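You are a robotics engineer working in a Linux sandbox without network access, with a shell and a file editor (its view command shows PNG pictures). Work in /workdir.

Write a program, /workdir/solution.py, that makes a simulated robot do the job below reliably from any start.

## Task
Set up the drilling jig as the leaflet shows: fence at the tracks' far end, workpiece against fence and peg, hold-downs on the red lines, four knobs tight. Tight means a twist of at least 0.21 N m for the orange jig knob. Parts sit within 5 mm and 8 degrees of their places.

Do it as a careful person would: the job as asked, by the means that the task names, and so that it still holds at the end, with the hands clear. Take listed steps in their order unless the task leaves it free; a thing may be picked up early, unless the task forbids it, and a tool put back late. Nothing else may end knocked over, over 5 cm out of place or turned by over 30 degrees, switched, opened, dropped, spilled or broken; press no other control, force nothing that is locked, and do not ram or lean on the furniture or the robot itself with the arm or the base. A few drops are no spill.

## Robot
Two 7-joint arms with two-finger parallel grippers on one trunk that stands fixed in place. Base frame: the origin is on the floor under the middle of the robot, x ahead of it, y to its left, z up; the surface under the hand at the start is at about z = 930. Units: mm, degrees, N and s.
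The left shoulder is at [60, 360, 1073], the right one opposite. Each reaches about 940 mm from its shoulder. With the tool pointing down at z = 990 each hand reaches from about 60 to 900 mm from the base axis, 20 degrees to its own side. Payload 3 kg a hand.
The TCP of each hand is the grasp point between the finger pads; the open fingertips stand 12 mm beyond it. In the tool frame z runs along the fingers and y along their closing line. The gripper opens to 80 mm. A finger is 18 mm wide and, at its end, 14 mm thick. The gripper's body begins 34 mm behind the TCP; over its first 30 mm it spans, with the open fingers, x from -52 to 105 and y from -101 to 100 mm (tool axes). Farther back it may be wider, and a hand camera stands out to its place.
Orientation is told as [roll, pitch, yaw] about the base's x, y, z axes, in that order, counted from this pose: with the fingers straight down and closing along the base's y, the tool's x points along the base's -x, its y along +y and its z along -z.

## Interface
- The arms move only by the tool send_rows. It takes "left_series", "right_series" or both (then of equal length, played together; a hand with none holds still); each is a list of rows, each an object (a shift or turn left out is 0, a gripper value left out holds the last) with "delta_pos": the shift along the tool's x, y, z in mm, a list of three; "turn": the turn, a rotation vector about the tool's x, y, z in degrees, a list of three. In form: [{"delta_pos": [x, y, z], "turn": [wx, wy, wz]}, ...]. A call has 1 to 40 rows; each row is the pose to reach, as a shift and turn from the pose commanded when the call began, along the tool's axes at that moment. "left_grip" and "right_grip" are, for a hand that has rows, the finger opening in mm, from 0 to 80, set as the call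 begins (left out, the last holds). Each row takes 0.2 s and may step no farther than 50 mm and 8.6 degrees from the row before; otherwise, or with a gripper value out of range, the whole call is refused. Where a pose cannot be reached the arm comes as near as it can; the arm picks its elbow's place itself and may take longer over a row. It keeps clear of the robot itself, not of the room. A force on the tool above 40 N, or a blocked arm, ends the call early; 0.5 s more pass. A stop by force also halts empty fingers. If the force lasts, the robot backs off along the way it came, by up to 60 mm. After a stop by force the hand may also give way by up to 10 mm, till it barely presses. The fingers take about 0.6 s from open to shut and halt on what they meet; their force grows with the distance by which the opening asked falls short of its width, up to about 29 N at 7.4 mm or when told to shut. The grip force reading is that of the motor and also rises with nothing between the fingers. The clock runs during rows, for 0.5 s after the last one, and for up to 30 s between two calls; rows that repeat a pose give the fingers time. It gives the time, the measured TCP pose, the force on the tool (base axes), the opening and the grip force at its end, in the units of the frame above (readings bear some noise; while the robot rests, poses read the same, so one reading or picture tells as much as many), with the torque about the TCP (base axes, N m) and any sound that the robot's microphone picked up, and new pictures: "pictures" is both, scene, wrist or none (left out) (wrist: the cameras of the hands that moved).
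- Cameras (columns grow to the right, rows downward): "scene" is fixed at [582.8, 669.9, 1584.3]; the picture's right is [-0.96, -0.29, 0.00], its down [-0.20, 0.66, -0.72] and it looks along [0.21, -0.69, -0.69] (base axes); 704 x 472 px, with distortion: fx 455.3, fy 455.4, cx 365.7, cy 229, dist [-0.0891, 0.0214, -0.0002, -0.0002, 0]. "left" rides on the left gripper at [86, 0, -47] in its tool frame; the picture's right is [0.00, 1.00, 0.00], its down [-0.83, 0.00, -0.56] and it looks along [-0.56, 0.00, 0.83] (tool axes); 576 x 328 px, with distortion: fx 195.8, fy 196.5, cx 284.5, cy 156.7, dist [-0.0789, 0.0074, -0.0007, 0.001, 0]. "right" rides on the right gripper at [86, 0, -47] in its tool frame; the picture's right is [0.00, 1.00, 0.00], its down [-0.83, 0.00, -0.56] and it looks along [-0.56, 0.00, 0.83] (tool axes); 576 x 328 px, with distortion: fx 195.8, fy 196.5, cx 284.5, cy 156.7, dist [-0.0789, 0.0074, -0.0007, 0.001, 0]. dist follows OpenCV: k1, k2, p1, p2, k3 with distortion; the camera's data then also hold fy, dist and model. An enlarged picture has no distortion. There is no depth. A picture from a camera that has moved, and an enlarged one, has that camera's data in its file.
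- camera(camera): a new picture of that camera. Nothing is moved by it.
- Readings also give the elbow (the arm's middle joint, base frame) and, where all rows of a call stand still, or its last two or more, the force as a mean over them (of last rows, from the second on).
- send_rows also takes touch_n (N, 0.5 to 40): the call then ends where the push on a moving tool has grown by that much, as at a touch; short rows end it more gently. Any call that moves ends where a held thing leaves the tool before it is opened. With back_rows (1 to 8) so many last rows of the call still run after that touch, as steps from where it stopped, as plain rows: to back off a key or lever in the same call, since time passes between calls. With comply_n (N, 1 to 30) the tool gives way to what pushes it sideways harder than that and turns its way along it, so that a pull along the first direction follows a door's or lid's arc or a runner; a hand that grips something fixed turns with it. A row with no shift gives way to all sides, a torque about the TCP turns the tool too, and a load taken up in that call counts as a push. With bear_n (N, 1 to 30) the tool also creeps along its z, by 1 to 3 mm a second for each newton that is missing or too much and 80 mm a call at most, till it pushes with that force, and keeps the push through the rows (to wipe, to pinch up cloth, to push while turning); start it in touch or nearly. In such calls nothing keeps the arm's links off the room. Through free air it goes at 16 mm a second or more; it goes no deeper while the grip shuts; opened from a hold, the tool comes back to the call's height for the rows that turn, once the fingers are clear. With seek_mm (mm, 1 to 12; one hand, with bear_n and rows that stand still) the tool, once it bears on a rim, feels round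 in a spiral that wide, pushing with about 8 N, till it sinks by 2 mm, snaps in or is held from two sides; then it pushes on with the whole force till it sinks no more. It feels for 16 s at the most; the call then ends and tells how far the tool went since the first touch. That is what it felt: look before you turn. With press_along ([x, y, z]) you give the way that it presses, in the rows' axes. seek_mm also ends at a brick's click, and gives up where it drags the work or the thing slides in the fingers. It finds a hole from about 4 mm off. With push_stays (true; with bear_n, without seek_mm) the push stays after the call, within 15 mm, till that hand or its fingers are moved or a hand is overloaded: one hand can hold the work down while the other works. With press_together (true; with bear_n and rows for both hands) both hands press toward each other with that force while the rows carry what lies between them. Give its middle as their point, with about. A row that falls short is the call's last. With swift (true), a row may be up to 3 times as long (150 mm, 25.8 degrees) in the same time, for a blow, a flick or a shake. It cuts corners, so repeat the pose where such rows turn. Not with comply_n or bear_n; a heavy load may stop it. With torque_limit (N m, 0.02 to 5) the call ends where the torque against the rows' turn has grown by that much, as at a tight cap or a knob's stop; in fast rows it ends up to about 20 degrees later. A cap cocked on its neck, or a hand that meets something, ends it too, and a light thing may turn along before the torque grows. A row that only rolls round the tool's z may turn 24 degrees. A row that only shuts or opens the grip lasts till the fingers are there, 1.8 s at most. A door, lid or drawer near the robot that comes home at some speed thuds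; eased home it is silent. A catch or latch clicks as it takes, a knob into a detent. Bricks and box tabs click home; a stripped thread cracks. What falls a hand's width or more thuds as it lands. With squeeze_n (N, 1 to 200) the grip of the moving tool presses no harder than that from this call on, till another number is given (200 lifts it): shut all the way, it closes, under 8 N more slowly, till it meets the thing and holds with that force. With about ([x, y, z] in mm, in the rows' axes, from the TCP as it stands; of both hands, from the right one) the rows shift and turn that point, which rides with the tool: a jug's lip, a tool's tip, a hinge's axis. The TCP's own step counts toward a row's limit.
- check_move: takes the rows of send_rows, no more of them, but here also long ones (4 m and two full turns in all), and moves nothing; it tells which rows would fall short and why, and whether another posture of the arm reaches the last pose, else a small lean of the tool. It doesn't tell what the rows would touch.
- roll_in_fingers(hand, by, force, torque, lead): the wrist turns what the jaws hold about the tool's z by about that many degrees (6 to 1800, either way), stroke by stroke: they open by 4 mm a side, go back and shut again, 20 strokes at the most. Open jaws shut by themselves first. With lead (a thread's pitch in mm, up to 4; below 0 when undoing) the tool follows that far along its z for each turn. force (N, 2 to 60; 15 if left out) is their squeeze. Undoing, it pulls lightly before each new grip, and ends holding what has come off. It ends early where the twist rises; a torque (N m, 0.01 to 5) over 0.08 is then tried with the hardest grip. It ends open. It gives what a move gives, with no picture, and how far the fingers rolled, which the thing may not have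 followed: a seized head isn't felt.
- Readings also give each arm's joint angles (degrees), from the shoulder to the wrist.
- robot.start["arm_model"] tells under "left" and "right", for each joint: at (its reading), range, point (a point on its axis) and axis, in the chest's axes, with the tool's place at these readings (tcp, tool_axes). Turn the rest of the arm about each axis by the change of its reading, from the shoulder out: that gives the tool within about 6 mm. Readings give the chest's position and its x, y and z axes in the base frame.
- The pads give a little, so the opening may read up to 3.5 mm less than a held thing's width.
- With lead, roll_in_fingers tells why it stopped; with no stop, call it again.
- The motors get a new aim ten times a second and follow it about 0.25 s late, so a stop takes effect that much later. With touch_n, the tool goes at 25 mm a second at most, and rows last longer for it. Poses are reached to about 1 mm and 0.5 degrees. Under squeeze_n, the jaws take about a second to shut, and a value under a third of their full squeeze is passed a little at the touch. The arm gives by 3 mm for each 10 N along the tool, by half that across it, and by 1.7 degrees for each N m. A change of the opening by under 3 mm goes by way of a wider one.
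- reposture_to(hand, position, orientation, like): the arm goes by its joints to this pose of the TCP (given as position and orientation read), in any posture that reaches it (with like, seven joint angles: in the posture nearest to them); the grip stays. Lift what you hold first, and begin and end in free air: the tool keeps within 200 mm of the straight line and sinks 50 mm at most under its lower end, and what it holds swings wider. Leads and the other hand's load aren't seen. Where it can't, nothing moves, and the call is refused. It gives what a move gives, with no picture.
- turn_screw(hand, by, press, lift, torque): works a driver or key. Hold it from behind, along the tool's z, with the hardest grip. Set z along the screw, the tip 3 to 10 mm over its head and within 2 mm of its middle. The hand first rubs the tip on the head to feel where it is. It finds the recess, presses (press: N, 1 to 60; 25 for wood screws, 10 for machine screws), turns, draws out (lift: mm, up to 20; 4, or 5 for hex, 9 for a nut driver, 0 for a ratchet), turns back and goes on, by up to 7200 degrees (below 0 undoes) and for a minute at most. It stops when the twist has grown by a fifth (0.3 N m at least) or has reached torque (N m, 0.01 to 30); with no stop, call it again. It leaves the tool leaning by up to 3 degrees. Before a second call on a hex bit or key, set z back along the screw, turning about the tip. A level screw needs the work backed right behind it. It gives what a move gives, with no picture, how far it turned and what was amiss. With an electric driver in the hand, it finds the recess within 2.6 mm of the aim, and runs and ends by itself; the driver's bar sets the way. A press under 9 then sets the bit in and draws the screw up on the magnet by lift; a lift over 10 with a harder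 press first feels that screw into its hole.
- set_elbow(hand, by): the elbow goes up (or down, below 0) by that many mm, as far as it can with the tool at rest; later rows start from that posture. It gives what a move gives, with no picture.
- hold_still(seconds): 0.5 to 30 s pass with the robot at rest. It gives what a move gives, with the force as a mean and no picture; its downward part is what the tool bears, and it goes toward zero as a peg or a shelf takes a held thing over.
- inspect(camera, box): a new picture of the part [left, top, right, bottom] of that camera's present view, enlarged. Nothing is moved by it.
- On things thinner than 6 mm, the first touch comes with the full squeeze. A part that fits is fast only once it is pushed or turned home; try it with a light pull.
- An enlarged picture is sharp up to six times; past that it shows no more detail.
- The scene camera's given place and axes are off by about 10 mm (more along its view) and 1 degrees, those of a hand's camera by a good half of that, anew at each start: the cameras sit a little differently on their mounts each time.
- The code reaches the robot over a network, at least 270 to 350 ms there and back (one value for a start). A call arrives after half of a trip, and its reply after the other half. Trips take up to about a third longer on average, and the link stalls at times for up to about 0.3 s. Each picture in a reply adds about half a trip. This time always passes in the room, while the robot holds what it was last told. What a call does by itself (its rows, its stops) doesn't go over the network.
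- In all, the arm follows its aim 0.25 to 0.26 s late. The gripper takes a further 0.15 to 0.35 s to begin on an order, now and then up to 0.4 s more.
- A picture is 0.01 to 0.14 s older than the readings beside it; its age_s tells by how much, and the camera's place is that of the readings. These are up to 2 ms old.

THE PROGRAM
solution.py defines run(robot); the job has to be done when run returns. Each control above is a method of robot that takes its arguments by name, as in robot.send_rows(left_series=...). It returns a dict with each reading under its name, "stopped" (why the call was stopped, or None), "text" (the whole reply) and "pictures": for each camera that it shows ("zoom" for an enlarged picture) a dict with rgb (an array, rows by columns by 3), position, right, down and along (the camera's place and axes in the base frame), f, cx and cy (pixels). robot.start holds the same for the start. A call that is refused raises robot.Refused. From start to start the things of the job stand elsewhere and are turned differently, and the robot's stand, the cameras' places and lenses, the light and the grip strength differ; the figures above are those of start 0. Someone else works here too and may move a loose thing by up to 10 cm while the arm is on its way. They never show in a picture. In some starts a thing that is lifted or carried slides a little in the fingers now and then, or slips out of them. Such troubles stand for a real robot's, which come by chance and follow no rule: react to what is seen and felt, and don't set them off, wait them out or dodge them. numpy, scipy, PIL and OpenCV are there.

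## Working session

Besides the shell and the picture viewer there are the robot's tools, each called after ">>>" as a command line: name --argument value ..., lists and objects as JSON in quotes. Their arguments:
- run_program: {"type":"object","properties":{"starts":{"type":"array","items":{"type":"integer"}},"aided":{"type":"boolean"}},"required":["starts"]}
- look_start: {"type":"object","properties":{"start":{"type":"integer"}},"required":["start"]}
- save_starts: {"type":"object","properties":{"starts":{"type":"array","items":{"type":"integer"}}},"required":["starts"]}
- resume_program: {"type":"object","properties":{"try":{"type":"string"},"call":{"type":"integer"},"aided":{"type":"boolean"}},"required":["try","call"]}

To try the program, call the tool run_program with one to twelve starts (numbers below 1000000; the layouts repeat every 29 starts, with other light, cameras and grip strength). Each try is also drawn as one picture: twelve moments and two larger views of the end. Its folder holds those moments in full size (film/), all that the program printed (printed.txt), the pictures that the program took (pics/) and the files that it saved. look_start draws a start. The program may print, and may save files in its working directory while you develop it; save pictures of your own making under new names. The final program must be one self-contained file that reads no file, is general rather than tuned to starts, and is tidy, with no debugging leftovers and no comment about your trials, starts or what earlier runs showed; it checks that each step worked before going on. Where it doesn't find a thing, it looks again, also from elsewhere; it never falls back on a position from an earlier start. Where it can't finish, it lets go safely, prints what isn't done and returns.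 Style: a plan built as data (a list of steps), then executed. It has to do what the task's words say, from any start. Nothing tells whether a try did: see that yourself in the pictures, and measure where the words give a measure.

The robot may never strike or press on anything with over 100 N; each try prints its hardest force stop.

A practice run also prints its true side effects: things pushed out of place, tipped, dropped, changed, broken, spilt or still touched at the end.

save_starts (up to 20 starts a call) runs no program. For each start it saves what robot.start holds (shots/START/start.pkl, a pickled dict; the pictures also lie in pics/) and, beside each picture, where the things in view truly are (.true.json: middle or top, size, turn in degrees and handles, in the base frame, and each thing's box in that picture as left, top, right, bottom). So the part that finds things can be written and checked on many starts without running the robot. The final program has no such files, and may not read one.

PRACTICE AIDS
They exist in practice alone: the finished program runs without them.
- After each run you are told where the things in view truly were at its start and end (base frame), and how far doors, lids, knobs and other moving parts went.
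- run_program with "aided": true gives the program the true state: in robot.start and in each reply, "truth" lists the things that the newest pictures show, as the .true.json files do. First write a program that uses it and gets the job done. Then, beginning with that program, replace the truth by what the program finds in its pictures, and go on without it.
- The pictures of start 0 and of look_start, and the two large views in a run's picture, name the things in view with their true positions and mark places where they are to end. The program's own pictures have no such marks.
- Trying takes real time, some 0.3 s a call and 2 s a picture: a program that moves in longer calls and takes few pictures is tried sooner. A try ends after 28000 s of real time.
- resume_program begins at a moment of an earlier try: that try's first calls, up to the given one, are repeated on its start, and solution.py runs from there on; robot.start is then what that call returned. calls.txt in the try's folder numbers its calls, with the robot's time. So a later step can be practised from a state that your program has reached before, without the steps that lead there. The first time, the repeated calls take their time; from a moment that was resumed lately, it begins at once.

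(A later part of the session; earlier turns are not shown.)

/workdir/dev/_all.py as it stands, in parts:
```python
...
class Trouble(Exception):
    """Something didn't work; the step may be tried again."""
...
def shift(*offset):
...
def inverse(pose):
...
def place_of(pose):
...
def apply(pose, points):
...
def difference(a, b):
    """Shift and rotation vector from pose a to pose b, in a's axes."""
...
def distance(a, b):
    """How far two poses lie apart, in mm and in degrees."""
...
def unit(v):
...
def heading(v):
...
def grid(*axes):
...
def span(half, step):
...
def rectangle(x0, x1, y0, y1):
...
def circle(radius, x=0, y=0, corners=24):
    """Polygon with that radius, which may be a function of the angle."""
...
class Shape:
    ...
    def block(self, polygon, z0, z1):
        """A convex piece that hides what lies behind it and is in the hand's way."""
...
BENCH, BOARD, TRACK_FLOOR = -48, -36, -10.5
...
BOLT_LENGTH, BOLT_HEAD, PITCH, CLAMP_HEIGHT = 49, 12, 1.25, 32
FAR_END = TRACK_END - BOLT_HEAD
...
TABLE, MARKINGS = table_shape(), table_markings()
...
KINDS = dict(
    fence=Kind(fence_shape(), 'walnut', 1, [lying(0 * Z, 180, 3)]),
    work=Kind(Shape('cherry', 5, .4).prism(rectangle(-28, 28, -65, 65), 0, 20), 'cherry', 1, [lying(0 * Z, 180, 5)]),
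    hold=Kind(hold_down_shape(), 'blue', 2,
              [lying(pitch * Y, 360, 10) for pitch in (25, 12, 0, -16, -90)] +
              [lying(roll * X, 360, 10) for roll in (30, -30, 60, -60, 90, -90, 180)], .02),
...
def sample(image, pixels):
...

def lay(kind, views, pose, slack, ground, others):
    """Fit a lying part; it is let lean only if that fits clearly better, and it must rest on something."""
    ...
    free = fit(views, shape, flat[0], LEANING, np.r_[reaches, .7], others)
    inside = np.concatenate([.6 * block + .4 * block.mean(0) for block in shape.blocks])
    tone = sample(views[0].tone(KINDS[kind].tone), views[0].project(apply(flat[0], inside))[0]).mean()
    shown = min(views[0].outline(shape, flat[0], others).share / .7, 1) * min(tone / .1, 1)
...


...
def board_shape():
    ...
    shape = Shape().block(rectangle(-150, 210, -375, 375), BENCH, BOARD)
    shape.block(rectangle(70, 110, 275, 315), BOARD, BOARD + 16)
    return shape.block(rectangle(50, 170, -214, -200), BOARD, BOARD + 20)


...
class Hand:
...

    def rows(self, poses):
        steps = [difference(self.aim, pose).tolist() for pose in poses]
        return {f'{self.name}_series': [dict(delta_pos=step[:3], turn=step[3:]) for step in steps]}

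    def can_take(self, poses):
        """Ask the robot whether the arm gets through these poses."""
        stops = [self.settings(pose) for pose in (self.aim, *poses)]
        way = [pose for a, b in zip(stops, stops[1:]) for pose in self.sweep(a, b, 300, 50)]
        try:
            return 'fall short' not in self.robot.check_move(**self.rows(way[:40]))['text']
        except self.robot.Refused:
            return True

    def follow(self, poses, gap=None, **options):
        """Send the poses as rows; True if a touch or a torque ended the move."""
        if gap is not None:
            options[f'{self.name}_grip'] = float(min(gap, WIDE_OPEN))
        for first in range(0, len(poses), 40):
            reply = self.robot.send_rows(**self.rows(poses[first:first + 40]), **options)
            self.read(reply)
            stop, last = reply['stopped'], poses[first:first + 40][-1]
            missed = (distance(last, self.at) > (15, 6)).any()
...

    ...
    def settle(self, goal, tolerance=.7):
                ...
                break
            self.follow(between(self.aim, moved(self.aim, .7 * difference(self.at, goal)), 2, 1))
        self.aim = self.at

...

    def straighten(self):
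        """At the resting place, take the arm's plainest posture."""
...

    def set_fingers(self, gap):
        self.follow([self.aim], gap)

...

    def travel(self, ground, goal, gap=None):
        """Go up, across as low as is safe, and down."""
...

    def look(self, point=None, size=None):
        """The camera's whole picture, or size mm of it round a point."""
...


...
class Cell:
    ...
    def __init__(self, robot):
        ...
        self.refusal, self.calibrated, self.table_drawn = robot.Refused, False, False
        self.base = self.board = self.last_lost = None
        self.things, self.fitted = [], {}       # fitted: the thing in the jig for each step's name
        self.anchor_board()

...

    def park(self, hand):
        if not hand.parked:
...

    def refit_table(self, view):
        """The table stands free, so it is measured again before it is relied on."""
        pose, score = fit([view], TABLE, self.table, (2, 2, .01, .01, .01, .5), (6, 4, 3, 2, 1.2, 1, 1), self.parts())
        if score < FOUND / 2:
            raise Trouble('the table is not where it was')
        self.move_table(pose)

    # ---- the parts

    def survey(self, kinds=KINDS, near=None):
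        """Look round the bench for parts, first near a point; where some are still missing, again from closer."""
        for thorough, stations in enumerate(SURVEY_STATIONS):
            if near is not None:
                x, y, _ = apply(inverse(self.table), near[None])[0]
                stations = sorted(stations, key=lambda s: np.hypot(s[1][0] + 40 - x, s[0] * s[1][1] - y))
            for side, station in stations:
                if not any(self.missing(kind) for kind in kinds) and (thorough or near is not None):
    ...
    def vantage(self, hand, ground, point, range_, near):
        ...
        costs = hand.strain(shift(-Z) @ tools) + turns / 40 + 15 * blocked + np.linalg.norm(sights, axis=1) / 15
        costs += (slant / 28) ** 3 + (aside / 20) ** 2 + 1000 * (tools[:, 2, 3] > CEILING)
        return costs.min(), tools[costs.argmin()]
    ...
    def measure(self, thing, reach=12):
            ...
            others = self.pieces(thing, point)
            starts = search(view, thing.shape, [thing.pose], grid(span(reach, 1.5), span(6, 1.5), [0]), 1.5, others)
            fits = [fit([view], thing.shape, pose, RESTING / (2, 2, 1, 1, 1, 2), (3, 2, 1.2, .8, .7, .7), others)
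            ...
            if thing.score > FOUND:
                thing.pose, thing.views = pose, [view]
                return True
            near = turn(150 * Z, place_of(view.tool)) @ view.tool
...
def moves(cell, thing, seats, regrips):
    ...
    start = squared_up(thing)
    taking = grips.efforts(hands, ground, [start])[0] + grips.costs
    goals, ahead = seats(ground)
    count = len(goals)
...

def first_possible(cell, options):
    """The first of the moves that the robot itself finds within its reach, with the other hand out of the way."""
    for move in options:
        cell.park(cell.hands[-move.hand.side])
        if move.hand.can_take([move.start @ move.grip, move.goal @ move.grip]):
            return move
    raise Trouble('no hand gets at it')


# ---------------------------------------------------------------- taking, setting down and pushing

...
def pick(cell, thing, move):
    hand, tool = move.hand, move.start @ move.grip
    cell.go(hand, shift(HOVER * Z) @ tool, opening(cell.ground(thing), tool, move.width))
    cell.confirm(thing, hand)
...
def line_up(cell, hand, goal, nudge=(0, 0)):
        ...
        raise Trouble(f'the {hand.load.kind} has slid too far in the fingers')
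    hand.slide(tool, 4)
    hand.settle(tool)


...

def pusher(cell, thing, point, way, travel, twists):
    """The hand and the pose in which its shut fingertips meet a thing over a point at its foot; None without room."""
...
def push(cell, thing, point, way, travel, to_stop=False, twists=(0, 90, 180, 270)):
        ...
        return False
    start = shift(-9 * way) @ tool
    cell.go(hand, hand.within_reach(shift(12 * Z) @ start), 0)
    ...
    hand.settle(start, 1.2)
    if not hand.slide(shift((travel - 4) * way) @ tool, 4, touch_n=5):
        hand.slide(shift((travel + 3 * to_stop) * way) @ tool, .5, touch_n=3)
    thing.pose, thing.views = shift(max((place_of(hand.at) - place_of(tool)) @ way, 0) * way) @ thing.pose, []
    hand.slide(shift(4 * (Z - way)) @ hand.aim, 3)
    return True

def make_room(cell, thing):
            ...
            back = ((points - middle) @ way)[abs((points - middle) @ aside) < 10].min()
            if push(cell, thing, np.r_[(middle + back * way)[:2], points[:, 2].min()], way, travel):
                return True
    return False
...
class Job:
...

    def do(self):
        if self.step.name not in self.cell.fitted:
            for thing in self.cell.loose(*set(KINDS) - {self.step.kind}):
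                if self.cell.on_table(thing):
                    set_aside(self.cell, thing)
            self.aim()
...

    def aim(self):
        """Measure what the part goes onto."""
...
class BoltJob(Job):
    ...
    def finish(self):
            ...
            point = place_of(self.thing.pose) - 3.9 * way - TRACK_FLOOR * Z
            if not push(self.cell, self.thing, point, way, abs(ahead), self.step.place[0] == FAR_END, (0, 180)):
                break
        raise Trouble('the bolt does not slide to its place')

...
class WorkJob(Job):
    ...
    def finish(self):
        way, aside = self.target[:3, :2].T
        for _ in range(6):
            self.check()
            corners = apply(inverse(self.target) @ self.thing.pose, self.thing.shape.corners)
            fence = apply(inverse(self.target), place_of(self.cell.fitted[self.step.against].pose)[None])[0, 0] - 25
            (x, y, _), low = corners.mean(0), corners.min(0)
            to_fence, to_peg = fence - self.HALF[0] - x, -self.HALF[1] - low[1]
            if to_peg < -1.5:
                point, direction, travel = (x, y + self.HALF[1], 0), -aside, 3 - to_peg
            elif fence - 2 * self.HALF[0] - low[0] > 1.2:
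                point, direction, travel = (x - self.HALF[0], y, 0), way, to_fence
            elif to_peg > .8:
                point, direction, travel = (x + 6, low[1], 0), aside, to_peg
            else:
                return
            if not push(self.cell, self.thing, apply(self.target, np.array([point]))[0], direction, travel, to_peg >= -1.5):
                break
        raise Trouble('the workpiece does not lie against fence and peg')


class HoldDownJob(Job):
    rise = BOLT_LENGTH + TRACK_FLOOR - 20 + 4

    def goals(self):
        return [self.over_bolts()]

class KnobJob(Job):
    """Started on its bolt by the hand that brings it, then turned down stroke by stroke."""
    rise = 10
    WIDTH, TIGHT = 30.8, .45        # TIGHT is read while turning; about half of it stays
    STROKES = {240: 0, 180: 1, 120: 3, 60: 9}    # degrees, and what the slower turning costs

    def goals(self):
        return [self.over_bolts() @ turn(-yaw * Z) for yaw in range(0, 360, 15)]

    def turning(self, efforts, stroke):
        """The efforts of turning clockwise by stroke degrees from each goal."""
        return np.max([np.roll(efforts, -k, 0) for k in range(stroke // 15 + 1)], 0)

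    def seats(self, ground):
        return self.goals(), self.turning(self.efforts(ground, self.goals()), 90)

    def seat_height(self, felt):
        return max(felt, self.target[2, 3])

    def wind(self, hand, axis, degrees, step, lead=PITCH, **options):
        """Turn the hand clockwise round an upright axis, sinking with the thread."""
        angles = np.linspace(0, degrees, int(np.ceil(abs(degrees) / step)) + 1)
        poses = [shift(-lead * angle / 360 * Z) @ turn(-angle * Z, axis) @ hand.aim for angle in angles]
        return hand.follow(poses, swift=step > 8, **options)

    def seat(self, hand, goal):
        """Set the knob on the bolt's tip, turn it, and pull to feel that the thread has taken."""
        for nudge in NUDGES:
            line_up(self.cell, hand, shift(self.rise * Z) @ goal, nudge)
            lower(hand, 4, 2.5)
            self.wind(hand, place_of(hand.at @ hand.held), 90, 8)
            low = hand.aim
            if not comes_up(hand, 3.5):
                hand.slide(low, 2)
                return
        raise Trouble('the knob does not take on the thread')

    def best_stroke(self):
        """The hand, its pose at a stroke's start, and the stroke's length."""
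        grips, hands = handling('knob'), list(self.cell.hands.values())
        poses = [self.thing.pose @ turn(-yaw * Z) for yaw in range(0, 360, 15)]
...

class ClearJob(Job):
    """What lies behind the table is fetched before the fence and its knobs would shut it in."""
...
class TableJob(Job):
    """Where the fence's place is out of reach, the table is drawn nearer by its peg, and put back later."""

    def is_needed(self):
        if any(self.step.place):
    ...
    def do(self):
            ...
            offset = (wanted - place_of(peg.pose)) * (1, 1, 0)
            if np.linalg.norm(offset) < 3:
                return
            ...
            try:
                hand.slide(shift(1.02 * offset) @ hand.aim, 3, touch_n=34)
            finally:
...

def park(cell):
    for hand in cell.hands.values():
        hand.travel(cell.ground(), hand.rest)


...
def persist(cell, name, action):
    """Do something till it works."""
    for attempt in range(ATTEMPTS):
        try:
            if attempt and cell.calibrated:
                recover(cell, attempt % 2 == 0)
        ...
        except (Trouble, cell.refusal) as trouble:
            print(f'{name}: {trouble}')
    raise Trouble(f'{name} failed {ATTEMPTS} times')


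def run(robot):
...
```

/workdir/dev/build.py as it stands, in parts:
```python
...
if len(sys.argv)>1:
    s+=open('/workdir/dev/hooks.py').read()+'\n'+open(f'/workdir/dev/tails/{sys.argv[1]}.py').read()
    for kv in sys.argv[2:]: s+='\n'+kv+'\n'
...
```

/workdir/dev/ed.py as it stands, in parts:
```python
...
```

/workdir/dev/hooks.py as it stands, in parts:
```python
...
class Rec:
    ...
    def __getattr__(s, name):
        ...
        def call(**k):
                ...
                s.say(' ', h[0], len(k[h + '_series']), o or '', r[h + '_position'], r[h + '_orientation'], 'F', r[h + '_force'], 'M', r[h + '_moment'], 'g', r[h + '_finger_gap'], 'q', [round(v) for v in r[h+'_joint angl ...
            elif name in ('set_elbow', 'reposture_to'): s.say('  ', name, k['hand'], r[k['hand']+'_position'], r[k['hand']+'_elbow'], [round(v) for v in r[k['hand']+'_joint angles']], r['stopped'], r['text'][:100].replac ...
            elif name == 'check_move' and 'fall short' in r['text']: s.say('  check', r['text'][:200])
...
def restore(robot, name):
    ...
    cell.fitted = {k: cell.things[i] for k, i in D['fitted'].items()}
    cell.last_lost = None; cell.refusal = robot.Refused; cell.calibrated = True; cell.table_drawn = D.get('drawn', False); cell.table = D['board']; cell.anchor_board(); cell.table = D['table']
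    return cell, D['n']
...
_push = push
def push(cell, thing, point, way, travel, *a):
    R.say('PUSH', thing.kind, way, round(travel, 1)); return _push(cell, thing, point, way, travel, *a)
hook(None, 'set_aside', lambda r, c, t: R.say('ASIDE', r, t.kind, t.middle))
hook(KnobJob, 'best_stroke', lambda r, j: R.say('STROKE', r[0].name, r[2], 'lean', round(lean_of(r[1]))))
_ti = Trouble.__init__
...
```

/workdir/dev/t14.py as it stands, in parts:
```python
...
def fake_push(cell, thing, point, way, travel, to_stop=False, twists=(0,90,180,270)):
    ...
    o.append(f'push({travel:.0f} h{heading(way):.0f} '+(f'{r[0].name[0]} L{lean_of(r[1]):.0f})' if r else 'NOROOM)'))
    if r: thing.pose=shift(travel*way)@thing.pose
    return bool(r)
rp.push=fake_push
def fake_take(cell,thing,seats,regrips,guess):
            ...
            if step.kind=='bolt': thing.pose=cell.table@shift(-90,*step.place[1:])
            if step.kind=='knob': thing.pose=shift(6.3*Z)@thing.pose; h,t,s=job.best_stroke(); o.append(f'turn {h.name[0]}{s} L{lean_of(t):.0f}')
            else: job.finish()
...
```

```bash
cd /workdir/dev; python3 - <<'E'
import glob,pickle,re,collections
n=0;tot=0
for d in sorted(glob.glob('/workdir/runs/022_*')):
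    f=open(d+'/replies.pkl','rb'); i=-1; out=[]
    while True:
        try: c=pickle.load(f); i+=1
        except EOFError: break
        if c[0]=='send_rows' and isinstance(c[2],dict):
            tot+=1
            t=c[2]['text']
            extra=[l for l in t.split('\n') if not re.match(r'(clock|left_|right_|chest|left joints|right joints|stopped in row \d+ \(\w+ hand\): the (force on the tool changed|torque)|sound|truth|pictures)',l)]
            if extra: out.append(f'{i}:'+' '.join(extra)[:230])
    print(d[-7:],len(out)); 
    if d[-2:] not in('35','56'):
        for o in out[:3]: print('   ',o)
print(tot)
E
```

```text
start29 0
start30 0
start33 0
start35 8
start37 0
start39 1
    640:left hand out of reach, approached as far as the arm can: row 27 (row 27: joint 3, 7 at its end (1 is at the shoulder); short by 5.0 mm and 9.0 degrees)
start42 0
start44 2
    101:stopped in row 13 (left hand): the held thing left the tool; the commanded pose is now the measured one
    160:stopped in row 11 (right hand): the held thing left the tool; the commanded pose is now the measured one
start45 0
start49 0
start51 0
start56 307
5657
```

```bash
cd /workdir/dev; python3 - <<'E'
import glob,pickle,re,collections
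f=open('/workdir/runs/022_start56/replies.pkl','rb'); i=-1; last=-99; k=0
while True:
    try: c=pickle.load(f); i+=1
    except EOFError: break
    if c[0]=='send_rows' and isinstance(c[2],dict) and 'out of reach' in c[2]['text']:
        h='left' if 'left_series' in c[1] else 'right'
        if i-last>6 or k%40==0: print(i,[l for l in c[2]['text'].split('\n') if 'reach' in l][0][40:200],c[2][h+'_position'],[round(q) for q in c[2][h+'_joint angles']])
        last=i; k+=1
E
cd ..; grep -a "^\[\(41[0-9]\|42[0-9]\|43[0-9]\) " runs/022_start56/log.txt | sed 's/ M \[[^]]*\]//' | cut -c1-170 | head -20
```

```text
[410 882s]   l 9 {'left_grip': 80.0} [550.5, 257.8, 1127.5] [0.2, 25.4, -172.8] F [-0.3, 0.0, -0.1] g 79.6 q [25, -22, -11, 140, -21, 39, -146]  
[412 889s]   l 27  [399.4, 419.2, 1119.9] [-0.2, -0.4, 0.0] F [0.1, 0.3, 0.3] g 79.6 q [-13, -39, 3, 148, 2, 71, -12]  
[413 895s]   r 27 {'right_grip': 80.0} [816.7, -92.4, 1103.9] [-6.6, 24.3, 171.0] F [1.1, -0.5, -0.6] g 79.8 q [3, 36, 25, 72, -26, 52, -140]  
[415 898s]   r 7 {'right_grip': 80.0} [831.8, -224.2, 1103.3] [-6.7, 24.4, 170.8] F [0.1, -0.1, -0.3] g 79.8 q [-10, 32, 26, 80, -21, 47, -151]  
[417 901s]   r 10 {'right_grip': 80.0} [653.0, -82.1, 1104.3] [-6.7, 24.4, 170.8] F [-0.7, -0.7, -0.5] g 79.8 q [-4, 8, 32, 113, -20, 38, -133]  
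[419 905s]   r 9 {'right_grip': 80.0} [683.4, -261.6, 1104.3] [-6.7, 24.3, 170.9] F [-0.1, 0.5, -0.2] g 79.8 q [-16, 2, 25, 120, -3, 33, -161]  
[421 911s]   r 27  [397.9, -422.4, 1119.7] [0.2, -0.4, -0.3] F [-0.8, -0.6, -0.8] g 79.8 q [-44, -45, 28, 147, 20, 75, -29]  
[422 913s]    set_elbow right [398.1, -422.4, 1119.7] [-56.8, -270.8, 1368.1] [-28, -41, 15, 148, 10, 72, -20] None clock: 912.8 left_position: [399.8, 419.0, 1120.2] lef
[423 919s]   l 25 {'left_grip': 80.0} [794.4, 86.4, 1105.2] [7.1, 24.3, -156.4] F [-0.5, -0.4, 0.5] g 79.6 q [13, 32, 13, 76, -24, 52, -124]  
[425 922s]   l 8 {'left_grip': 80.0} [639.6, 35.5, 1105.9] [7.2, 24.3, -156.3] F [0.8, -1.3, 0.6] g 79.6 q [17, 10, 16, 107, -26, 46, -110]  
[427 928s]   l 25  [398.2, 419.5, 1120.7] [0.0, -0.2, 0.0] F [0.5, -1.3, -0.1] g 79.6 q [-15, -39, 4, 148, 3, 72, -13]  
[428 934s]   r 27 {'right_grip': 80.0} [539.9, -205.3, 1102.8] [-6.6, 23.8, 170.9] F [-0.9, 1.0, -0.4] g 79.8 q [16, -19, 2, 143, -8, 33, -148]  
[430 938s]   r 13 {'right_grip': 80.0} [827.0, -402.1, 1101.7] [-6.7, 23.7, 170.8] F [0.0, 0.7, 0.7] g 79.8 q [3, 27, -9, 85, 12, 45, -183]  
[432 945s]   r 27  [401.0, -417.9, 1117.8] [-0.2, -0.1, 0.0] F [0.4, 0.0, 0.1] g 79.8 q [-7, -39, -2, 148, -2, 71, -8]  
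[433 951s]   l 25 {'left_grip': 80.0} [779.7, 214.2, 1104.8] [7.1, 24.2, -156.3] F [-0.2, 0.1, -0.3] g 79.6 q [6, 20, 7, 94, -16, 43, -136]  
[435 954s]   l 8 {'left_grip': 80.0} [627.1, 216.2, 1104.0] [7.2, 24.3, -156.2] F [0.4, 1.0, 0.5] g 79.6 q [7, -5, 9, 127, -15, 35, -132]  
[437 960s]   l 25  [399.4, 419.7, 1119.0] [0.1, -0.3, 0.0] F [-0.2, -0.1, 0.8] g 79.6 q [-22, -40, 10, 148, 7, 71, -16]  
[438 967s]   r 27 {'right_grip': 80.0} [714.3, -465.7, 1101.2] [-6.6, 23.9, 170.7] F [0.4, 0.4, 0.5] g 79.8 q [15, 9, -27, 112, 18, 38, -194]  
```

```bash
cd /workdir/dev; python3 - <<'E'
import glob,pickle,re,collections
f=open('/workdir/runs/022_start56/replies.pkl','rb'); i=-1; C=collections.defaultdict(list)
while True:
    try: c=pickle.load(f); i+=1
    except EOFError: break
    if c[0]=='send_rows' and isinstance(c[2],dict):
        for l in c[2]['text'].split('\n'):
            if not re.match(r'(clock|left_|right_|chest|left joints|right joints|stopped in row \d+ \(\w+ hand\): the (force on the tool changed|torque)|sound|truth|pictures)',l): C[re.sub(r'[\d.]+','#',l)[:150]].append(i)
for k,v in C.items(): print(len(v),v[:5],k)
E
cd ..; grep -a "^\[\(46[0-9]\|47[0-2]\) " runs/022_start56/log.txt | sed 's/ M \[[^]]*\]//' | cut -c1-210 | head -30
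```

```text
307 [367, 368, 369, 370, 372] stops so far: #, the hardest at # N
1 [367] stopped in row # (right hand): the force on the tool passed its limit at # N (the readings are from after the stop); the commanded pose is now the mea
1 [624] heard: thud, thud, thud
[460 1031s] PICK knob right cost 1.5 lean 10>10 final True tcp [-0.45  0.26 18.45]
[461 1036s]   r 5 {'right_grip': 42.8} [767.3, -290.0, 991.0] [0.1, -9.3, 9.0] F [0.2, 0.3, -0.3] g 42.9 q [-2, 28, 8, 94, -4, 49, -1]  
[462 1036s] confirm knob [ 768.3 -291.9  953.7] yaw 38.7 tilt 0.5 ERR [-0.7  0.1  0.7] true yaw -81.0 tilt 0
[463 1039s]   r 8 {'touch_n': 5} [767.8, -291.3, 960.7] [0.1, -9.2, 9.0] F [0.8, 0.2, 0.1] g 42.9 q [-1, 30, 8, 95, -5, 46, -1]  
[464 1040s]   r 1  [767.8, -291.3, 961.2] [-0.3, -9.9, 8.6] F [0.6, -0.3, 0.3] g 42.9 q [-1, 30, 8, 96, -5, 45, 0]  
[465 1042s]   r 1 {'right_grip': 0.0} [767.7, -291.3, 961.0] [-0.3, -9.9, 8.6] F [-0.8, -0.1, 1.0] g 29.5 q [-1, 30, 8, 96, -5, 45, 0]  
[466 1044s]   r 4 {'touch_n': 9} [767.1, -290.4, 967.8] [-0.3, -9.9, 8.6] F [0.4, -0.2, -0.5] g 29.5 q [-1, 29, 8, 96, -5, 45, 0]  
[467 1047s]   r 12  [814.7, -110.0, 1047.5] [-0.2, -9.9, 66.6] F [-6.0, -13.3, 4.8] g 29.5 q [6, 50, 20, 50, -9, 75, -46]  
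[467 1047s] load before knob [ 814.9 -109.6 1040.2] yaw 96.6 tilt 0.4 ERR [-0.1 -0.6  1.2] true yaw -23.0 tilt 0
[468 1047s] load knob slid [-0. -0.  0.  0. -0. -0.] [ 814.9 -109.6 1040.2] yaw 96.6 tilt 0.4 ERR [-0.1 -0.6  1.2] true yaw -23.0 tilt 0
[469 1049s]   r 3  [813.7, -109.0, 1044.0] [-0.3, -10.0, 66.7] F [-9.2, -12.0, 7.7] g 29.5 q [6, 50, 21, 51, -9, 74, -46]  
[470 1051s]   r 4  [813.9, -108.2, 1043.8] [-0.2, -10.0, 67.0] F [-13.0, -18.3, 12.3] g 29.5 q [6, 50, 21, 51, -9, 74, -46]  
[471 1052s]   r 3  [815.1, -105.0, 1043.7] [-0.3, -10.3, 66.8] F [-15.3, -22.2, 20.4] g 29.5 q [7, 51, 21, 50, -9, 74, -46]  
[471 1052s] TROUBLE the right hand did not get there: out of reach
[472 1053s]   r 4 {'touch_n': 9} [815.3, -105.0, 1043.7] [-0.2, -10.3, 67.0] F [-5.2, -2.8, 2.5] g 29.5 q [7, 51, 21, 50, -9, 74, -46] stopped in row 1 (right hand): TOUCH 
```

```bash
cd /workdir; cp -r src src_022; cat src/a_geometry.py | sed -n 1,95p
```

```text
"""Set up the drilling jig with two arms: peg, bolts, fence, workpiece, hold-downs and knobs.

Parts are found by fitting their outlines to hand-camera pictures. A planner picks hand and
grip, and sets a part down on the table for a new grip where one grip can't do the whole move.
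Units are mm, degrees and N; a pose is a 4 x 4 matrix.
"""
import functools
import itertools
from dataclasses import dataclass, field

import cv2
import numpy as np
from scipy.ndimage import gaussian_filter1d, maximum_filter1d
from scipy.spatial.transform import Rotation

X, Y, Z = np.eye(3)


class Trouble(Exception):
    """Something didn't work; the step may be tried again."""


# ---------------------------------------------------------------- poses

def shift(*offset):
    pose = np.eye(4)
    pose[:3, 3] = np.ravel(offset)
    return pose


def turn(vector, about=(0, 0, 0)):
    """Turn by a rotation vector round a point."""
    pose = np.eye(4)
    pose[:3, :3] = cv2.Rodrigues(np.radians(np.asarray(vector, float)))[0]
    pose[:3, 3] = about - pose[:3, :3] @ about
    return pose


def inverse(pose):
    return np.linalg.inv(pose)


def place_of(pose):
    return pose[..., :3, 3]


def apply(pose, points):
    return points @ np.swapaxes(pose[..., :3, :3], -1, -2) + pose[..., None, :3, 3]


def difference(a, b):
    """Shift and rotation vector from pose a to pose b, in a's axes."""
    step = inverse(a) @ b
    return np.r_[place_of(step), Rotation.from_matrix(step[:3, :3]).as_rotvec(degrees=True)]


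def distance(a, b):
    """How far two poses lie apart, in mm and in degrees."""
    return np.linalg.norm(difference(a, b).reshape(2, 3), axis=1)


def unit(v):
    return v / np.maximum(np.linalg.norm(v, axis=-1, keepdims=True), 1e-9)


def dot(a, b):
    return (a * b).sum(-1)


def wrap(angle):
    return (angle + 180) % 360 - 180


def heading(v):
    return np.degrees(np.arctan2(v[..., 1], v[..., 0]))


def lean_of(pose):
    """Angle between a pose's z and the vertical, up or down."""
    return np.degrees(np.arccos(np.clip(abs(pose[..., 2, 2]), 0, 1)))


def grid(*axes):
    return np.array(list(itertools.product(*axes)), float)


def span(half, step):
    count = int(half / step + 1e-6)
    return np.arange(-count, count + 1) * step


# ---------------------------------------------------------------- shapes

def rectangle(x0, x1, y0, y1):
    return np.array([(x0, y0), (x1, y0), (x1, y1), (x0, y1)], float)
```

```bash
cd /workdir/dev; cat > p1.py <<'EOF'
from ed import *
# ---- hand
cut(E,"    def rows(self, poses):","    def follow(",'''    def rows(self, poses):
        """The poses as steps from the aim, with turns that run on past half a circle."""
        rows, turned = [], np.zeros(3)
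        for pose in poses:
            step, vector = difference(self.aim, pose).reshape(2, 3)
            turned = min(vector, vector - 360 * unit(vector), key=lambda option: np.linalg.norm(option - turned))
            rows.append(dict(delta_pos=step.tolist(), turn=turned.tolist()))
        return {f'{self.name}_series': rows}

    def can_follow(self, poses):
        """Ask the robot whether the arm gets through these poses."""
        try:
            return 'fall short' not in self.robot.check_move(**self.rows(poses[::-len(poses) // 40][::-1]))['text']
        except self.robot.Refused:
            return True

    def can_visit(self, *poses):
        stops = [self.settings(pose) for pose in (self.aim, *poses)]
        return self.can_follow([pose for a, b in zip(stops, stops[1:]) for pose in self.sweep(a, b, 100, 25)])

''')
sub(E,'''                break
            self.follow(between(self.aim, moved(''','''                break
            if np.linalg.norm(self.force) > 10:
                raise Trouble(f'something is in the way of the {self.name} hand')
            self.follow(between(self.aim, moved(''')
cut(E,"    def straighten(self):","    def set_fingers",'''    def swing(self, ground, goal):
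        """Rise, and go by the joints to high over a pose. That undoes a wound-up wrist or shoulder."""
        near = np.linspace(place_of(self.aim), place_of(goal), 8)[:, None] + grid(span(120, 10), span(120, 10), [0])
        height = min((near[..., 2] - ground.above(near)).max(), CEILING - 90) + 130
        start = self.settings(self.aim)
        self.follow(self.sweep(start, np.maximum(start, np.r_[start[:2], height, start[3:]]), 20, 8))
        over = self.within_reach(shift(max(height - goal[2, 3], 0) * Z) @ goal)
        wrist, _, spin = self.posture(over)
        self.read(self.robot.reposture_to(
            hand=self.name, position=place_of(over).tolist(),
            orientation=Rotation.from_matrix((over @ DOWN)[:3, :3]).as_euler('xyz', degrees=True).tolist(),
            like=[float(-self.side * heading(wrist)), 0, 0, 110, 0, 60, float(self.side * spin - 45)]))
        self.aim = self.at

''')
cut(E,"    def travel(self","    def look(",'''    def route(self, ground, goal, gap):
        """Up, across as low as is safe, and down; gives the way up and the rest."""
        start, end = self.settings(self.aim), self.settings(goal)
        way = np.array([self.aim, *self.sweep(start, end, 35, 7.5)])
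        for _ in range(2):
            need = maximum_filter1d(way[:, 2, 3] + 12 - self.headroom(ground, way, self.gap, gap), 3)
            need = np.minimum(np.maximum.accumulate(need), np.maximum.accumulate(need[::-1])[::-1])
            lifts = np.maximum(np.minimum(need, CEILING) - way[:, 2, 3], 0)
            way = np.array([self.within_reach(shift(lift * Z) @ tool) for lift, tool in zip(lifts, way)])
        across = [pose for a, b in zip(way, way[1:]) for pose in between(a, b, 48, 8.4)]
        up, down = self.sweep(start, self.settings(way[0]), 18, 8), self.sweep(self.settings(way[-1]), end, 18, 8)
        return up, up[-1:] + across + across[-1:] * (len(down) > 1) + down

    def travel(self, ground, goal, gap=None):
        """Go to a pose over whatever lies between, by the joints if the arm can't follow the plain way."""
        for swung in (False, True):
            up, rest = self.route(ground, goal, self.gap if gap is None else gap)
            if self.can_follow(up + rest):
                break
            if swung:
                raise Trouble(f'the {self.name} hand cannot get there')
            self.swing(ground, goal)
        if gap is not None and abs(gap - self.gap) > 3 and up[-1][2, 3] > self.aim[2, 3] + 3:
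            self.follow(up)
            up = []
        self.follow(up + rest, gap)
        self.raise_elbow()

''')
# ---- room
sub(D,"BOARD, BOARD + 16)","BOARD, BOARD + 14)")
sub(D,"rectangle(50, 170, -214, -200), BOARD, BOARD + 20)","rectangle(50, 170, -218, -201), BOARD, BOARD + 21)")
# ---- vision
sub(C,'''def lay(kind''','''def coloured(view, kind, pose):
    """Whether the upper side of a part at that pose has its colour, from 0 to 1."""
    shape = KINDS[kind].shape
    inside = apply(pose, np.concatenate([.6 * block + .4 * block.mean(0) for block in shape.blocks]))
    upper = inside[inside[:, 2] >= (inside[:, 2].min() + inside[:, 2].max()) / 2]
    return min(sample(view.tone(KINDS[kind].tone), view.project(upper)[0]).mean() / .1, 1)


def lay(kind''')
cut(C,"    inside = np.concatenate([.6 * block + .4 * block.mean(0) for block in shape.blocks])\n    tone","    rated =",'''    shown = min(views[0].outline(shape, flat[0], others).share / .7, 1) * coloured(views[0], kind, flat[0])
''')
# ---- cell
sub(F,"        self.base = self.board = self.last_lost = None\n","        self.base = self.board = self.last_lost = self.last_grip = None\n        self.failed_grips = []\n")
cut(F,"    def refit_table(","    # ---- the parts",'''    def refit_table(self, view):
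        """The table stands free, so it is measured again before it is relied on.

        Few of its edges cross the tracks, so the fit is begun at several places along them.
        """
        fits = []
        for along in span(10, 5):
            pose, score = fit([view], TABLE, self.table @ shift(along * X), (2, 2, .01, .01, .01, .5),
                              (6, 4, 3, 2, 1.2, 1, 1), self.parts())
            fits.append((score - .002 * distance(pose, self.table)[0], pose))
        score, pose = max(fits, key=lambda result: result[0])
        if score < FOUND / 2:
            raise Trouble('the table is not where it was')
        self.move_table(pose)

''')
sub(F,"costs += (slant / 28) ** 3 + ","costs += (slant / 28) ** 3 + np.maximum(12 - slant, 0) / 4 + ")
cut(F,"            starts = search(view, thing.shape, [thing.pose]","                thing.pose, thing.views = pose, [view]\n                return True",'''            poses = [turn(yaw * Z, place_of(thing.pose)) @ thing.pose for yaw in span(30, 10)]
            starts = search(view, thing.shape, poses, grid(span(reach, 1.5), span(6, 1.5), [0]), 1.5, others)
            fits = [fit([view], thing.shape, pose, RESTING / (2, 2, 1, 1, 1, 2), (3, 2, 1.2, .8, .7, .7), others)
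                    for pose in (thing.pose, *(pose for _, pose in starts[:2]))]
            pose, score = max(fits, key=lambda result: result[1])
            thing.score = score * coloured(view, thing.kind, pose)
            if thing.score > FOUND:
''')
sub(F,'''    def park(self, hand):''','''    def wariness(self, hand, tools):
        """What tool poses cost for being like grips that went wrong in this step."""
        costs = np.zeros(tools.shape[:-2])
        for tool in (tool for failed, tool in self.failed_grips if failed is hand):
            apart = np.linalg.norm(apply(tools, FINGERS[::12]) - apply(tool, FINGERS[::12]), axis=-1).mean(-1)
            costs += 8 * np.exp(-(apart / 12) ** 2)
        return costs

    def park(self, hand):''')
# ---- plan
sub(G,"    taking = grips.efforts(hands, ground, [start])[0] + grips.costs\n","    taking = grips.efforts(hands, ground, [start])[0] + grips.costs + [cell.wariness(hand, start @ grips.tools) for hand in hands]\n")
cut(G,"def first_possible",None,'''def first_possible(cell, options):
    """The first of the moves that the robot itself finds plain going, else the cheapest."""
    if not options:
        raise Trouble('no hand gets at it')
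    for move in options[:12]:
        cell.park(cell.hands[-move.hand.side])
        if move.hand.can_visit(move.start @ move.grip, move.goal @ move.grip):
            return move
    return options[0]
''')
# ---- skills
sub(H,"    hand, tool = move.hand, move.start @ move.grip\n    cell.go","    hand, tool = cell.last_grip = move.hand, move.start @ move.grip\n    cell.go")
sub(H,"    hand.slide(tool, 4)\n    hand.settle(tool)\n","    if hand.slide(tool, 4, touch_n=8):\n        raise Trouble(f'something is in the way of the {hand.load.kind}')\n    hand.settle(tool)\n")
cut(H,"def push(cell","    start = shift(-9 * way)",'''def push(cell, thing, point, way, travel, to_stop=False, twists=range(0, 360, 90)):
    """Push a thing by travel mm, or a little farther to a stop; True if it was felt to stop."""
    hand, tool = pusher(cell, thing, point, way, travel, twists) or (None, None)
    if hand is None:
        raise Trouble(f'there is no room to push the {thing.kind}')
''')
cut(H,"    if not hand.slide(shift((travel - 4) * way)","    thing.pose, thing.views = shift(max",'''    stopped = (hand.slide(shift((travel - 4) * way) @ tool, 4, touch_n=8)
               or hand.slide(shift((travel + 3 * to_stop) * way) @ tool, .5, touch_n=3 if to_stop else 6))
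''')
sub(H,"    hand.slide(shift(4 * (Z - way)) @ hand.aim, 3)\n    return True","    hand.slide(shift(4 * (Z - way)) @ hand.aim, 3)\n    return stopped")
sub(H,"def pusher(cell, thing, point, way, travel, twists):","def pusher(cell, thing, point, way, travel, twists=range(0, 360, 90)):")
sub(H,'''            if push(cell, thing, np.r_[(middle + back * way)[:2], points[:, 2].min()], way, travel):
                return True''','''            point = np.r_[(middle + back * way)[:2], points[:, 2].min()]
            if pusher(cell, thing, point, way, travel):
                push(cell, thing, point, way, travel)
                return True''')
# ---- jobs
sub(I,'''    def do(self):
        if self.step.name not in self.cell.fitted:
''','''    def do(self):
        if self.step.name not in self.cell.fitted and self.cell.missing(self.step.kind):
            self.look_in_place()
        if self.step.name not in self.cell.fitted:
''')
sub(I,'''    def aim(self):''','''    def look_in_place(self):
        """A part that can't be found may be in its place already."""
        self.cell.things.append(Thing(self.step.kind, self.target, [], 0))
        self.adopt(self.cell.things[-1])
        with contextlib.suppress(Trouble):
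            self.check()

    def aim(self):''')
sub(A,"import functools","import contextlib\nimport functools")
sub(I,'''            if not push(self.cell, self.thing, point, way, abs(ahead), self.step.place[0] == FAR_END, (0, 180)):
                break
''','''            push(self.cell, self.thing, point, way, abs(ahead), self.step.place[0] == FAR_END, (0, 180))
''')
cut(I,"        way, aside = self.target[:3, :2].T\n        for _ in range(6):","class HoldDownJob",'''        way, aside = self.target[:3, :2].T
        felt = set()    # the stops that it was felt to meet, where a wider gap in the picture is let pass
        for _ in range(7):
            self.check()
            corners = apply(inverse(self.target) @ self.thing.pose, self.thing.shape.corners)
            fence = apply(inverse(self.target), place_of(self.cell.fitted[self.step.against].pose)[None])[0, 0] - 25
            (x, y, _), low = corners.mean(0), corners.min(0)
            to_peg = -self.HALF[1] - low[1]
            if to_peg < -2.5 + ('peg' not in felt):
                felt.clear()
                self.push((x, y + self.HALF[1]), -aside, 3 - to_peg, False)
            elif fence - 2 * self.HALF[0] - low[0] > (3 if 'fence' in felt else 1):
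                felt |= {'fence'} if self.push((x - self.HALF[0], y), way, fence - self.HALF[0] - x) else set()
            elif to_peg > (2 if 'peg' in felt else .6):
                felt = {'peg'} if self.push((x + 6, low[1]), aside, to_peg) else set()
            else:
                return
        raise Trouble('the workpiece does not lie against fence and peg')

    def push(self, point, way, travel, to_stop=True):
        return push(self.cell, self.thing, apply(self.target, np.array([(*point, 0)]))[0], way, travel, to_stop)


''')
cut(I,"class KnobJob","class ClearJob",'''class KnobJob(Job):
    """Started on its bolt by the hand that brings it, then turned down stroke by stroke."""
    rise = 10
    THREAD = BOLT_LENGTH + TRACK_FLOOR - CLAMP_HEIGHT   # how far the bolt stands out
    TIGHT = .45                                         # N m while turning; about half of that stays
    STROKES = {240: 0, 180: 1, 120: 3, 60: 9}           # degrees, and what the slower turning costs
    is_down = False

    def goals(self):
        return [self.over_bolts() @ turn(-yaw * Z) for yaw in range(0, 360, 15)]

    def turning(self, efforts, stroke):
        """The efforts of turning clockwise by stroke degrees from each goal."""
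        return np.max([np.roll(efforts, -k, 0) for k in range(stroke // 15 + 1)], 0)

    def seats(self, ground):
        return self.goals(), self.turning(self.efforts(ground, self.goals()), 90)

    def seat_height(self, felt):
        return self.target[2, 3] + np.clip(felt - self.target[2, 3], 0, self.THREAD)

    def seat(self, hand, goal):
        """Set the knob on the bolt's tip, turn it, and pull to feel that the thread has taken."""
        self.is_down = False
        for nudge in NUDGES:
            line_up(self.cell, hand, shift(self.rise * Z) @ goal, nudge)
            lower(hand, 4, 2.5)
            wind(hand, place_of(hand.at @ hand.held), 90, 8, PITCH)
            low = hand.aim
            if not comes_up(hand, 3.5):
                hand.slide(low, 2)
                return
        raise Trouble('the knob does not take on the thread')

    def best_stroke(self):
        """The hand, its pose on the knob, the stroke's length, and how far into the stroke that pose lies."""
        cell, grips, hands = self.cell, handling('knob'), list(self.cell.hands.values())
        seated = shift((self.target[2, 3] - self.thing.pose[2, 3]) * Z) @ self.thing.pose
        efforts = grips.efforts(hands, cell.ground(self.thing), [seated @ turn(-yaw * Z) for yaw in range(0, 360, 15)], 12, PLAY)
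        efforts += np.where(grips.final, grips.costs, np.inf)
        options = list(itertools.product(self.STROKES, range(0, 60, 15)))
        costs = np.array([self.turning(efforts, stroke)[-into // 15] + self.STROKES[stroke] for stroke, into in options])
        costs += [cell.wariness(hand, self.thing.pose @ grips.tools) for hand in hands]
        if not np.isfinite(costs.min()):
            raise Trouble('there is no room to turn the knob')
        option, hand, grip = np.unravel_index(costs.argmin(), costs.shape)
        return hands[hand], self.thing.pose @ grips.tools[grip], *options[option]

    def finish(self):
        """Turn the knob down; if it has wandered along the track meanwhile, ease it and bring it back; then tighten it."""
        for allowed in (1.5, 1.5, 2, 3, 4.5):
            self.check()
            ahead = -self.error[0]
            hand, tool, stroke, into = self.best_stroke()
            self.cell.last_grip = hand, tool
            self.cell.go(hand, hand.within_reach(shift(HOVER * Z) @ tool), Strokes.OPEN)
            strokes = Strokes(hand, self.thing, self.target[2, 3], tool, stroke, into)
            try:
                if self.is_down and abs(ahead) < allowed:
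                    return self.tighten(strokes)
                if self.is_down:
                    strokes.turn(-75)
                if abs(ahead) > 1:
                    strokes.draw(ahead * self.way)
                self.turn_down(strokes)
            finally:
                hand.set_fingers(Strokes.OPEN)
        raise Trouble('the knob does not stay in its place')

    def turn_down(self, strokes):
        """Turn till the knob resists, which it must do at its seat and not before."""
        self.is_down = False
        if not strokes.turn(2700, torque_limit=.15):
            self.cell.forget(self.thing)
            raise Trouble('the knob is not on its thread')
        if self.error[2] > 3:
            raise Trouble('the knob is stiff before it is down')
        self.thing.pose = shift(-self.error[2] * Z) @ self.thing.pose
        self.is_down = True

    def tighten(self, strokes):
        """Turn on in small steps till the twist is high enough, or so high that the knob's lobes spread the fingers."""
        hand, twists, gaps = strokes.hand, [], []
        for _ in range(20):
            strokes.turn(6, 3)
            twists.append(hand.moment[2])
            gaps.append(hand.gap)
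            if len(twists) > 2 and np.mean(twists[-3:]) > self.TIGHT * (.6 if hand.gap > min(gaps) + .7 else 1):
                return
        self.is_down = False
        raise Trouble('the knob does not get tight')


''')
open('/workdir/'+H,'a').write('''

# ---------------------------------------------------------------- turning

def wind(hand, axis, degrees, step, lead=0, **options):
    """Turn the hand clockwise round an upright axis, sinking by lead mm a turn; True if a torque ended it."""
    angles = np.linspace(0, degrees, int(np.ceil(abs(degrees) / step)) + 1)
    poses = [shift(-lead * angle / 360 * Z) @ turn(-angle * Z, axis) @ hand.aim for angle in angles]
    return hand.follow(poses, swift=step > 8, **options)


class Strokes:
    """A hand on a knob. It turns the knob any distance by taking new grips within the stroke that the arm allows."""
    WIDTH = 30.8
    OPEN = WIDTH + PLAY

    def __init__(self, hand, knob, seat, tool, stroke, into):
        self.hand, self.knob, self.seat, self.stroke = hand, knob, seat, stroke
        self.start = heading(tool[:, 1]) + into
        angles = np.r_[0:-into:-15, -into:stroke - into + 1:15]
        if not hand.can_follow([turn(-angle * Z, place_of(knob.pose)) @ tool for angle in angles]):
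            raise Trouble(f'the {hand.name} hand cannot turn the knob from there')
        close_on(hand, tool, self.WIDTH)

    @property
    def angle(self):
        """How far into its stroke the hand is."""
        return (self.start - heading(self.hand.aim[:, 1]) + 45) % 360 - 45

    def turn(self, degrees, step=17, **options):
        """Turn the knob clockwise, step degrees a row; True if a torque ended it."""
        hand, knob, way = self.hand, self.knob, np.sign(degrees)
        while way * degrees > 1:
            spent = way * (self.stroke * (way > 0) - self.angle) < 5
            if spent:
                wind(hand, place_of(knob.pose), -way * self.stroke, 24, gap=self.OPEN)
            before, lead = self.angle, PITCH * (knob.pose[2, 3] > self.seat)
            stopped = wind(hand, place_of(knob.pose), np.clip(degrees, -before, self.stroke - before), step, lead,
                           gap=0 if spent else None, **options)
            turned = self.angle - before
            knob.pose = shift(-lead * turned / 360 * Z) @ knob.pose @ turn(-turned * Z)
            degrees -= turned
            if hand.gap < self.WIDTH - 5:
                raise Trouble('the knob is not between the fingers')
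            if stopped:
                return True
        return False

    def draw(self, offset):
        """Slide the knob, with its bolt and what that carries, as far as it goes freely."""
        before = place_of(self.hand.aim)
        self.hand.slide(shift(offset) @ self.hand.aim, .5, touch_n=4)
        self.knob.pose = shift((place_of(self.hand.aim) - before) * (1, 1, 0)) @ self.knob.pose
''')
sub(I,"            if np.linalg.norm(offset) < 3:","            if np.linalg.norm(offset) < self.GIVE:")
sub(I,"shift(1.02 * offset) @ hand.aim","shift(offset + self.GIVE * unit(offset)) @ hand.aim")
sub(I,'''and put back later."""
''','''and put back later."""
    GIVE = 7    # how far the arm and the peg give before the table slides
''')
# ---- run
sub(J,'''        park(cell)
        for hand in cell.hands.values():
            hand.straighten()
''','''        park(cell)
        for hand in cell.hands.values():
            hand.swing(cell.ground(), hand.rest)
''')
sub(J,'''    for attempt in range(ATTEMPTS):
        try:
''','''    cell.failed_grips.clear()
    for attempt in range(ATTEMPTS):
        cell.last_grip = None
        try:
''')
sub(J,'''            print(f'{name}: {trouble}')
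''','''            print(f'{name}: {trouble}')
            if cell.last_grip:
                cell.failed_grips.append(cell.last_grip)
''')
sub('dev/hooks.py',"cell.last_lost = None;","cell.last_lost = cell.last_grip = None; cell.failed_grips = [];")
sub('dev/hooks.py',"r[0].name, r[2], 'lean'","r[0].name, r[2:], 'lean'")
sub('dev/hooks.py',"elif name in ('set_elbow', 'reposture_to'): s.say('  ', name, k['hand'], r[k['hand']+'_position'], r[k['hand']+'_elbow'], [round(v) for v in r[k['hand']+'_joint angles']], r['stopped'], r['text'][:100].replace(chr(10),' '))","elif name in ('set_elbow', 'reposture_to'): s.say('  ', name, k['hand'], r[k['hand']+'_position'], r[k['hand']+'_elbow'], [round(v) for v in r[k['hand']+'_joint angles']], r['stopped'])")
sub('dev/t14.py',"h,t,s=job.best_stroke()","h,t,s,_=job.best_stroke()")
sub('dev/t14.py',"    if r: thing.pose=shift(travel*way)@thing.pose\n    return bool(r)","    if r: thing.pose=shift(travel*way)@thing.pose\n    else: raise Trouble('no room')\n    return True")
EOF
python3 p1.py && cd .. && python3 dev/build.py steps "LIMIT=3300" && python3 -c "import solution" && python3 -c "
p=list(range(81))
for n in (1,39,40,41,80,81): q=p[:n]; print(len(q[::-len(q)//40][::-1]), q[::-len(q)//40][::-1][-1])
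print([-i//15 for i in (0,15,30,45)])"
```

```text
2191 lines
1 0
39 38
40 39
21 40
40 79
27 80
[0, -1, -2, -3]
```

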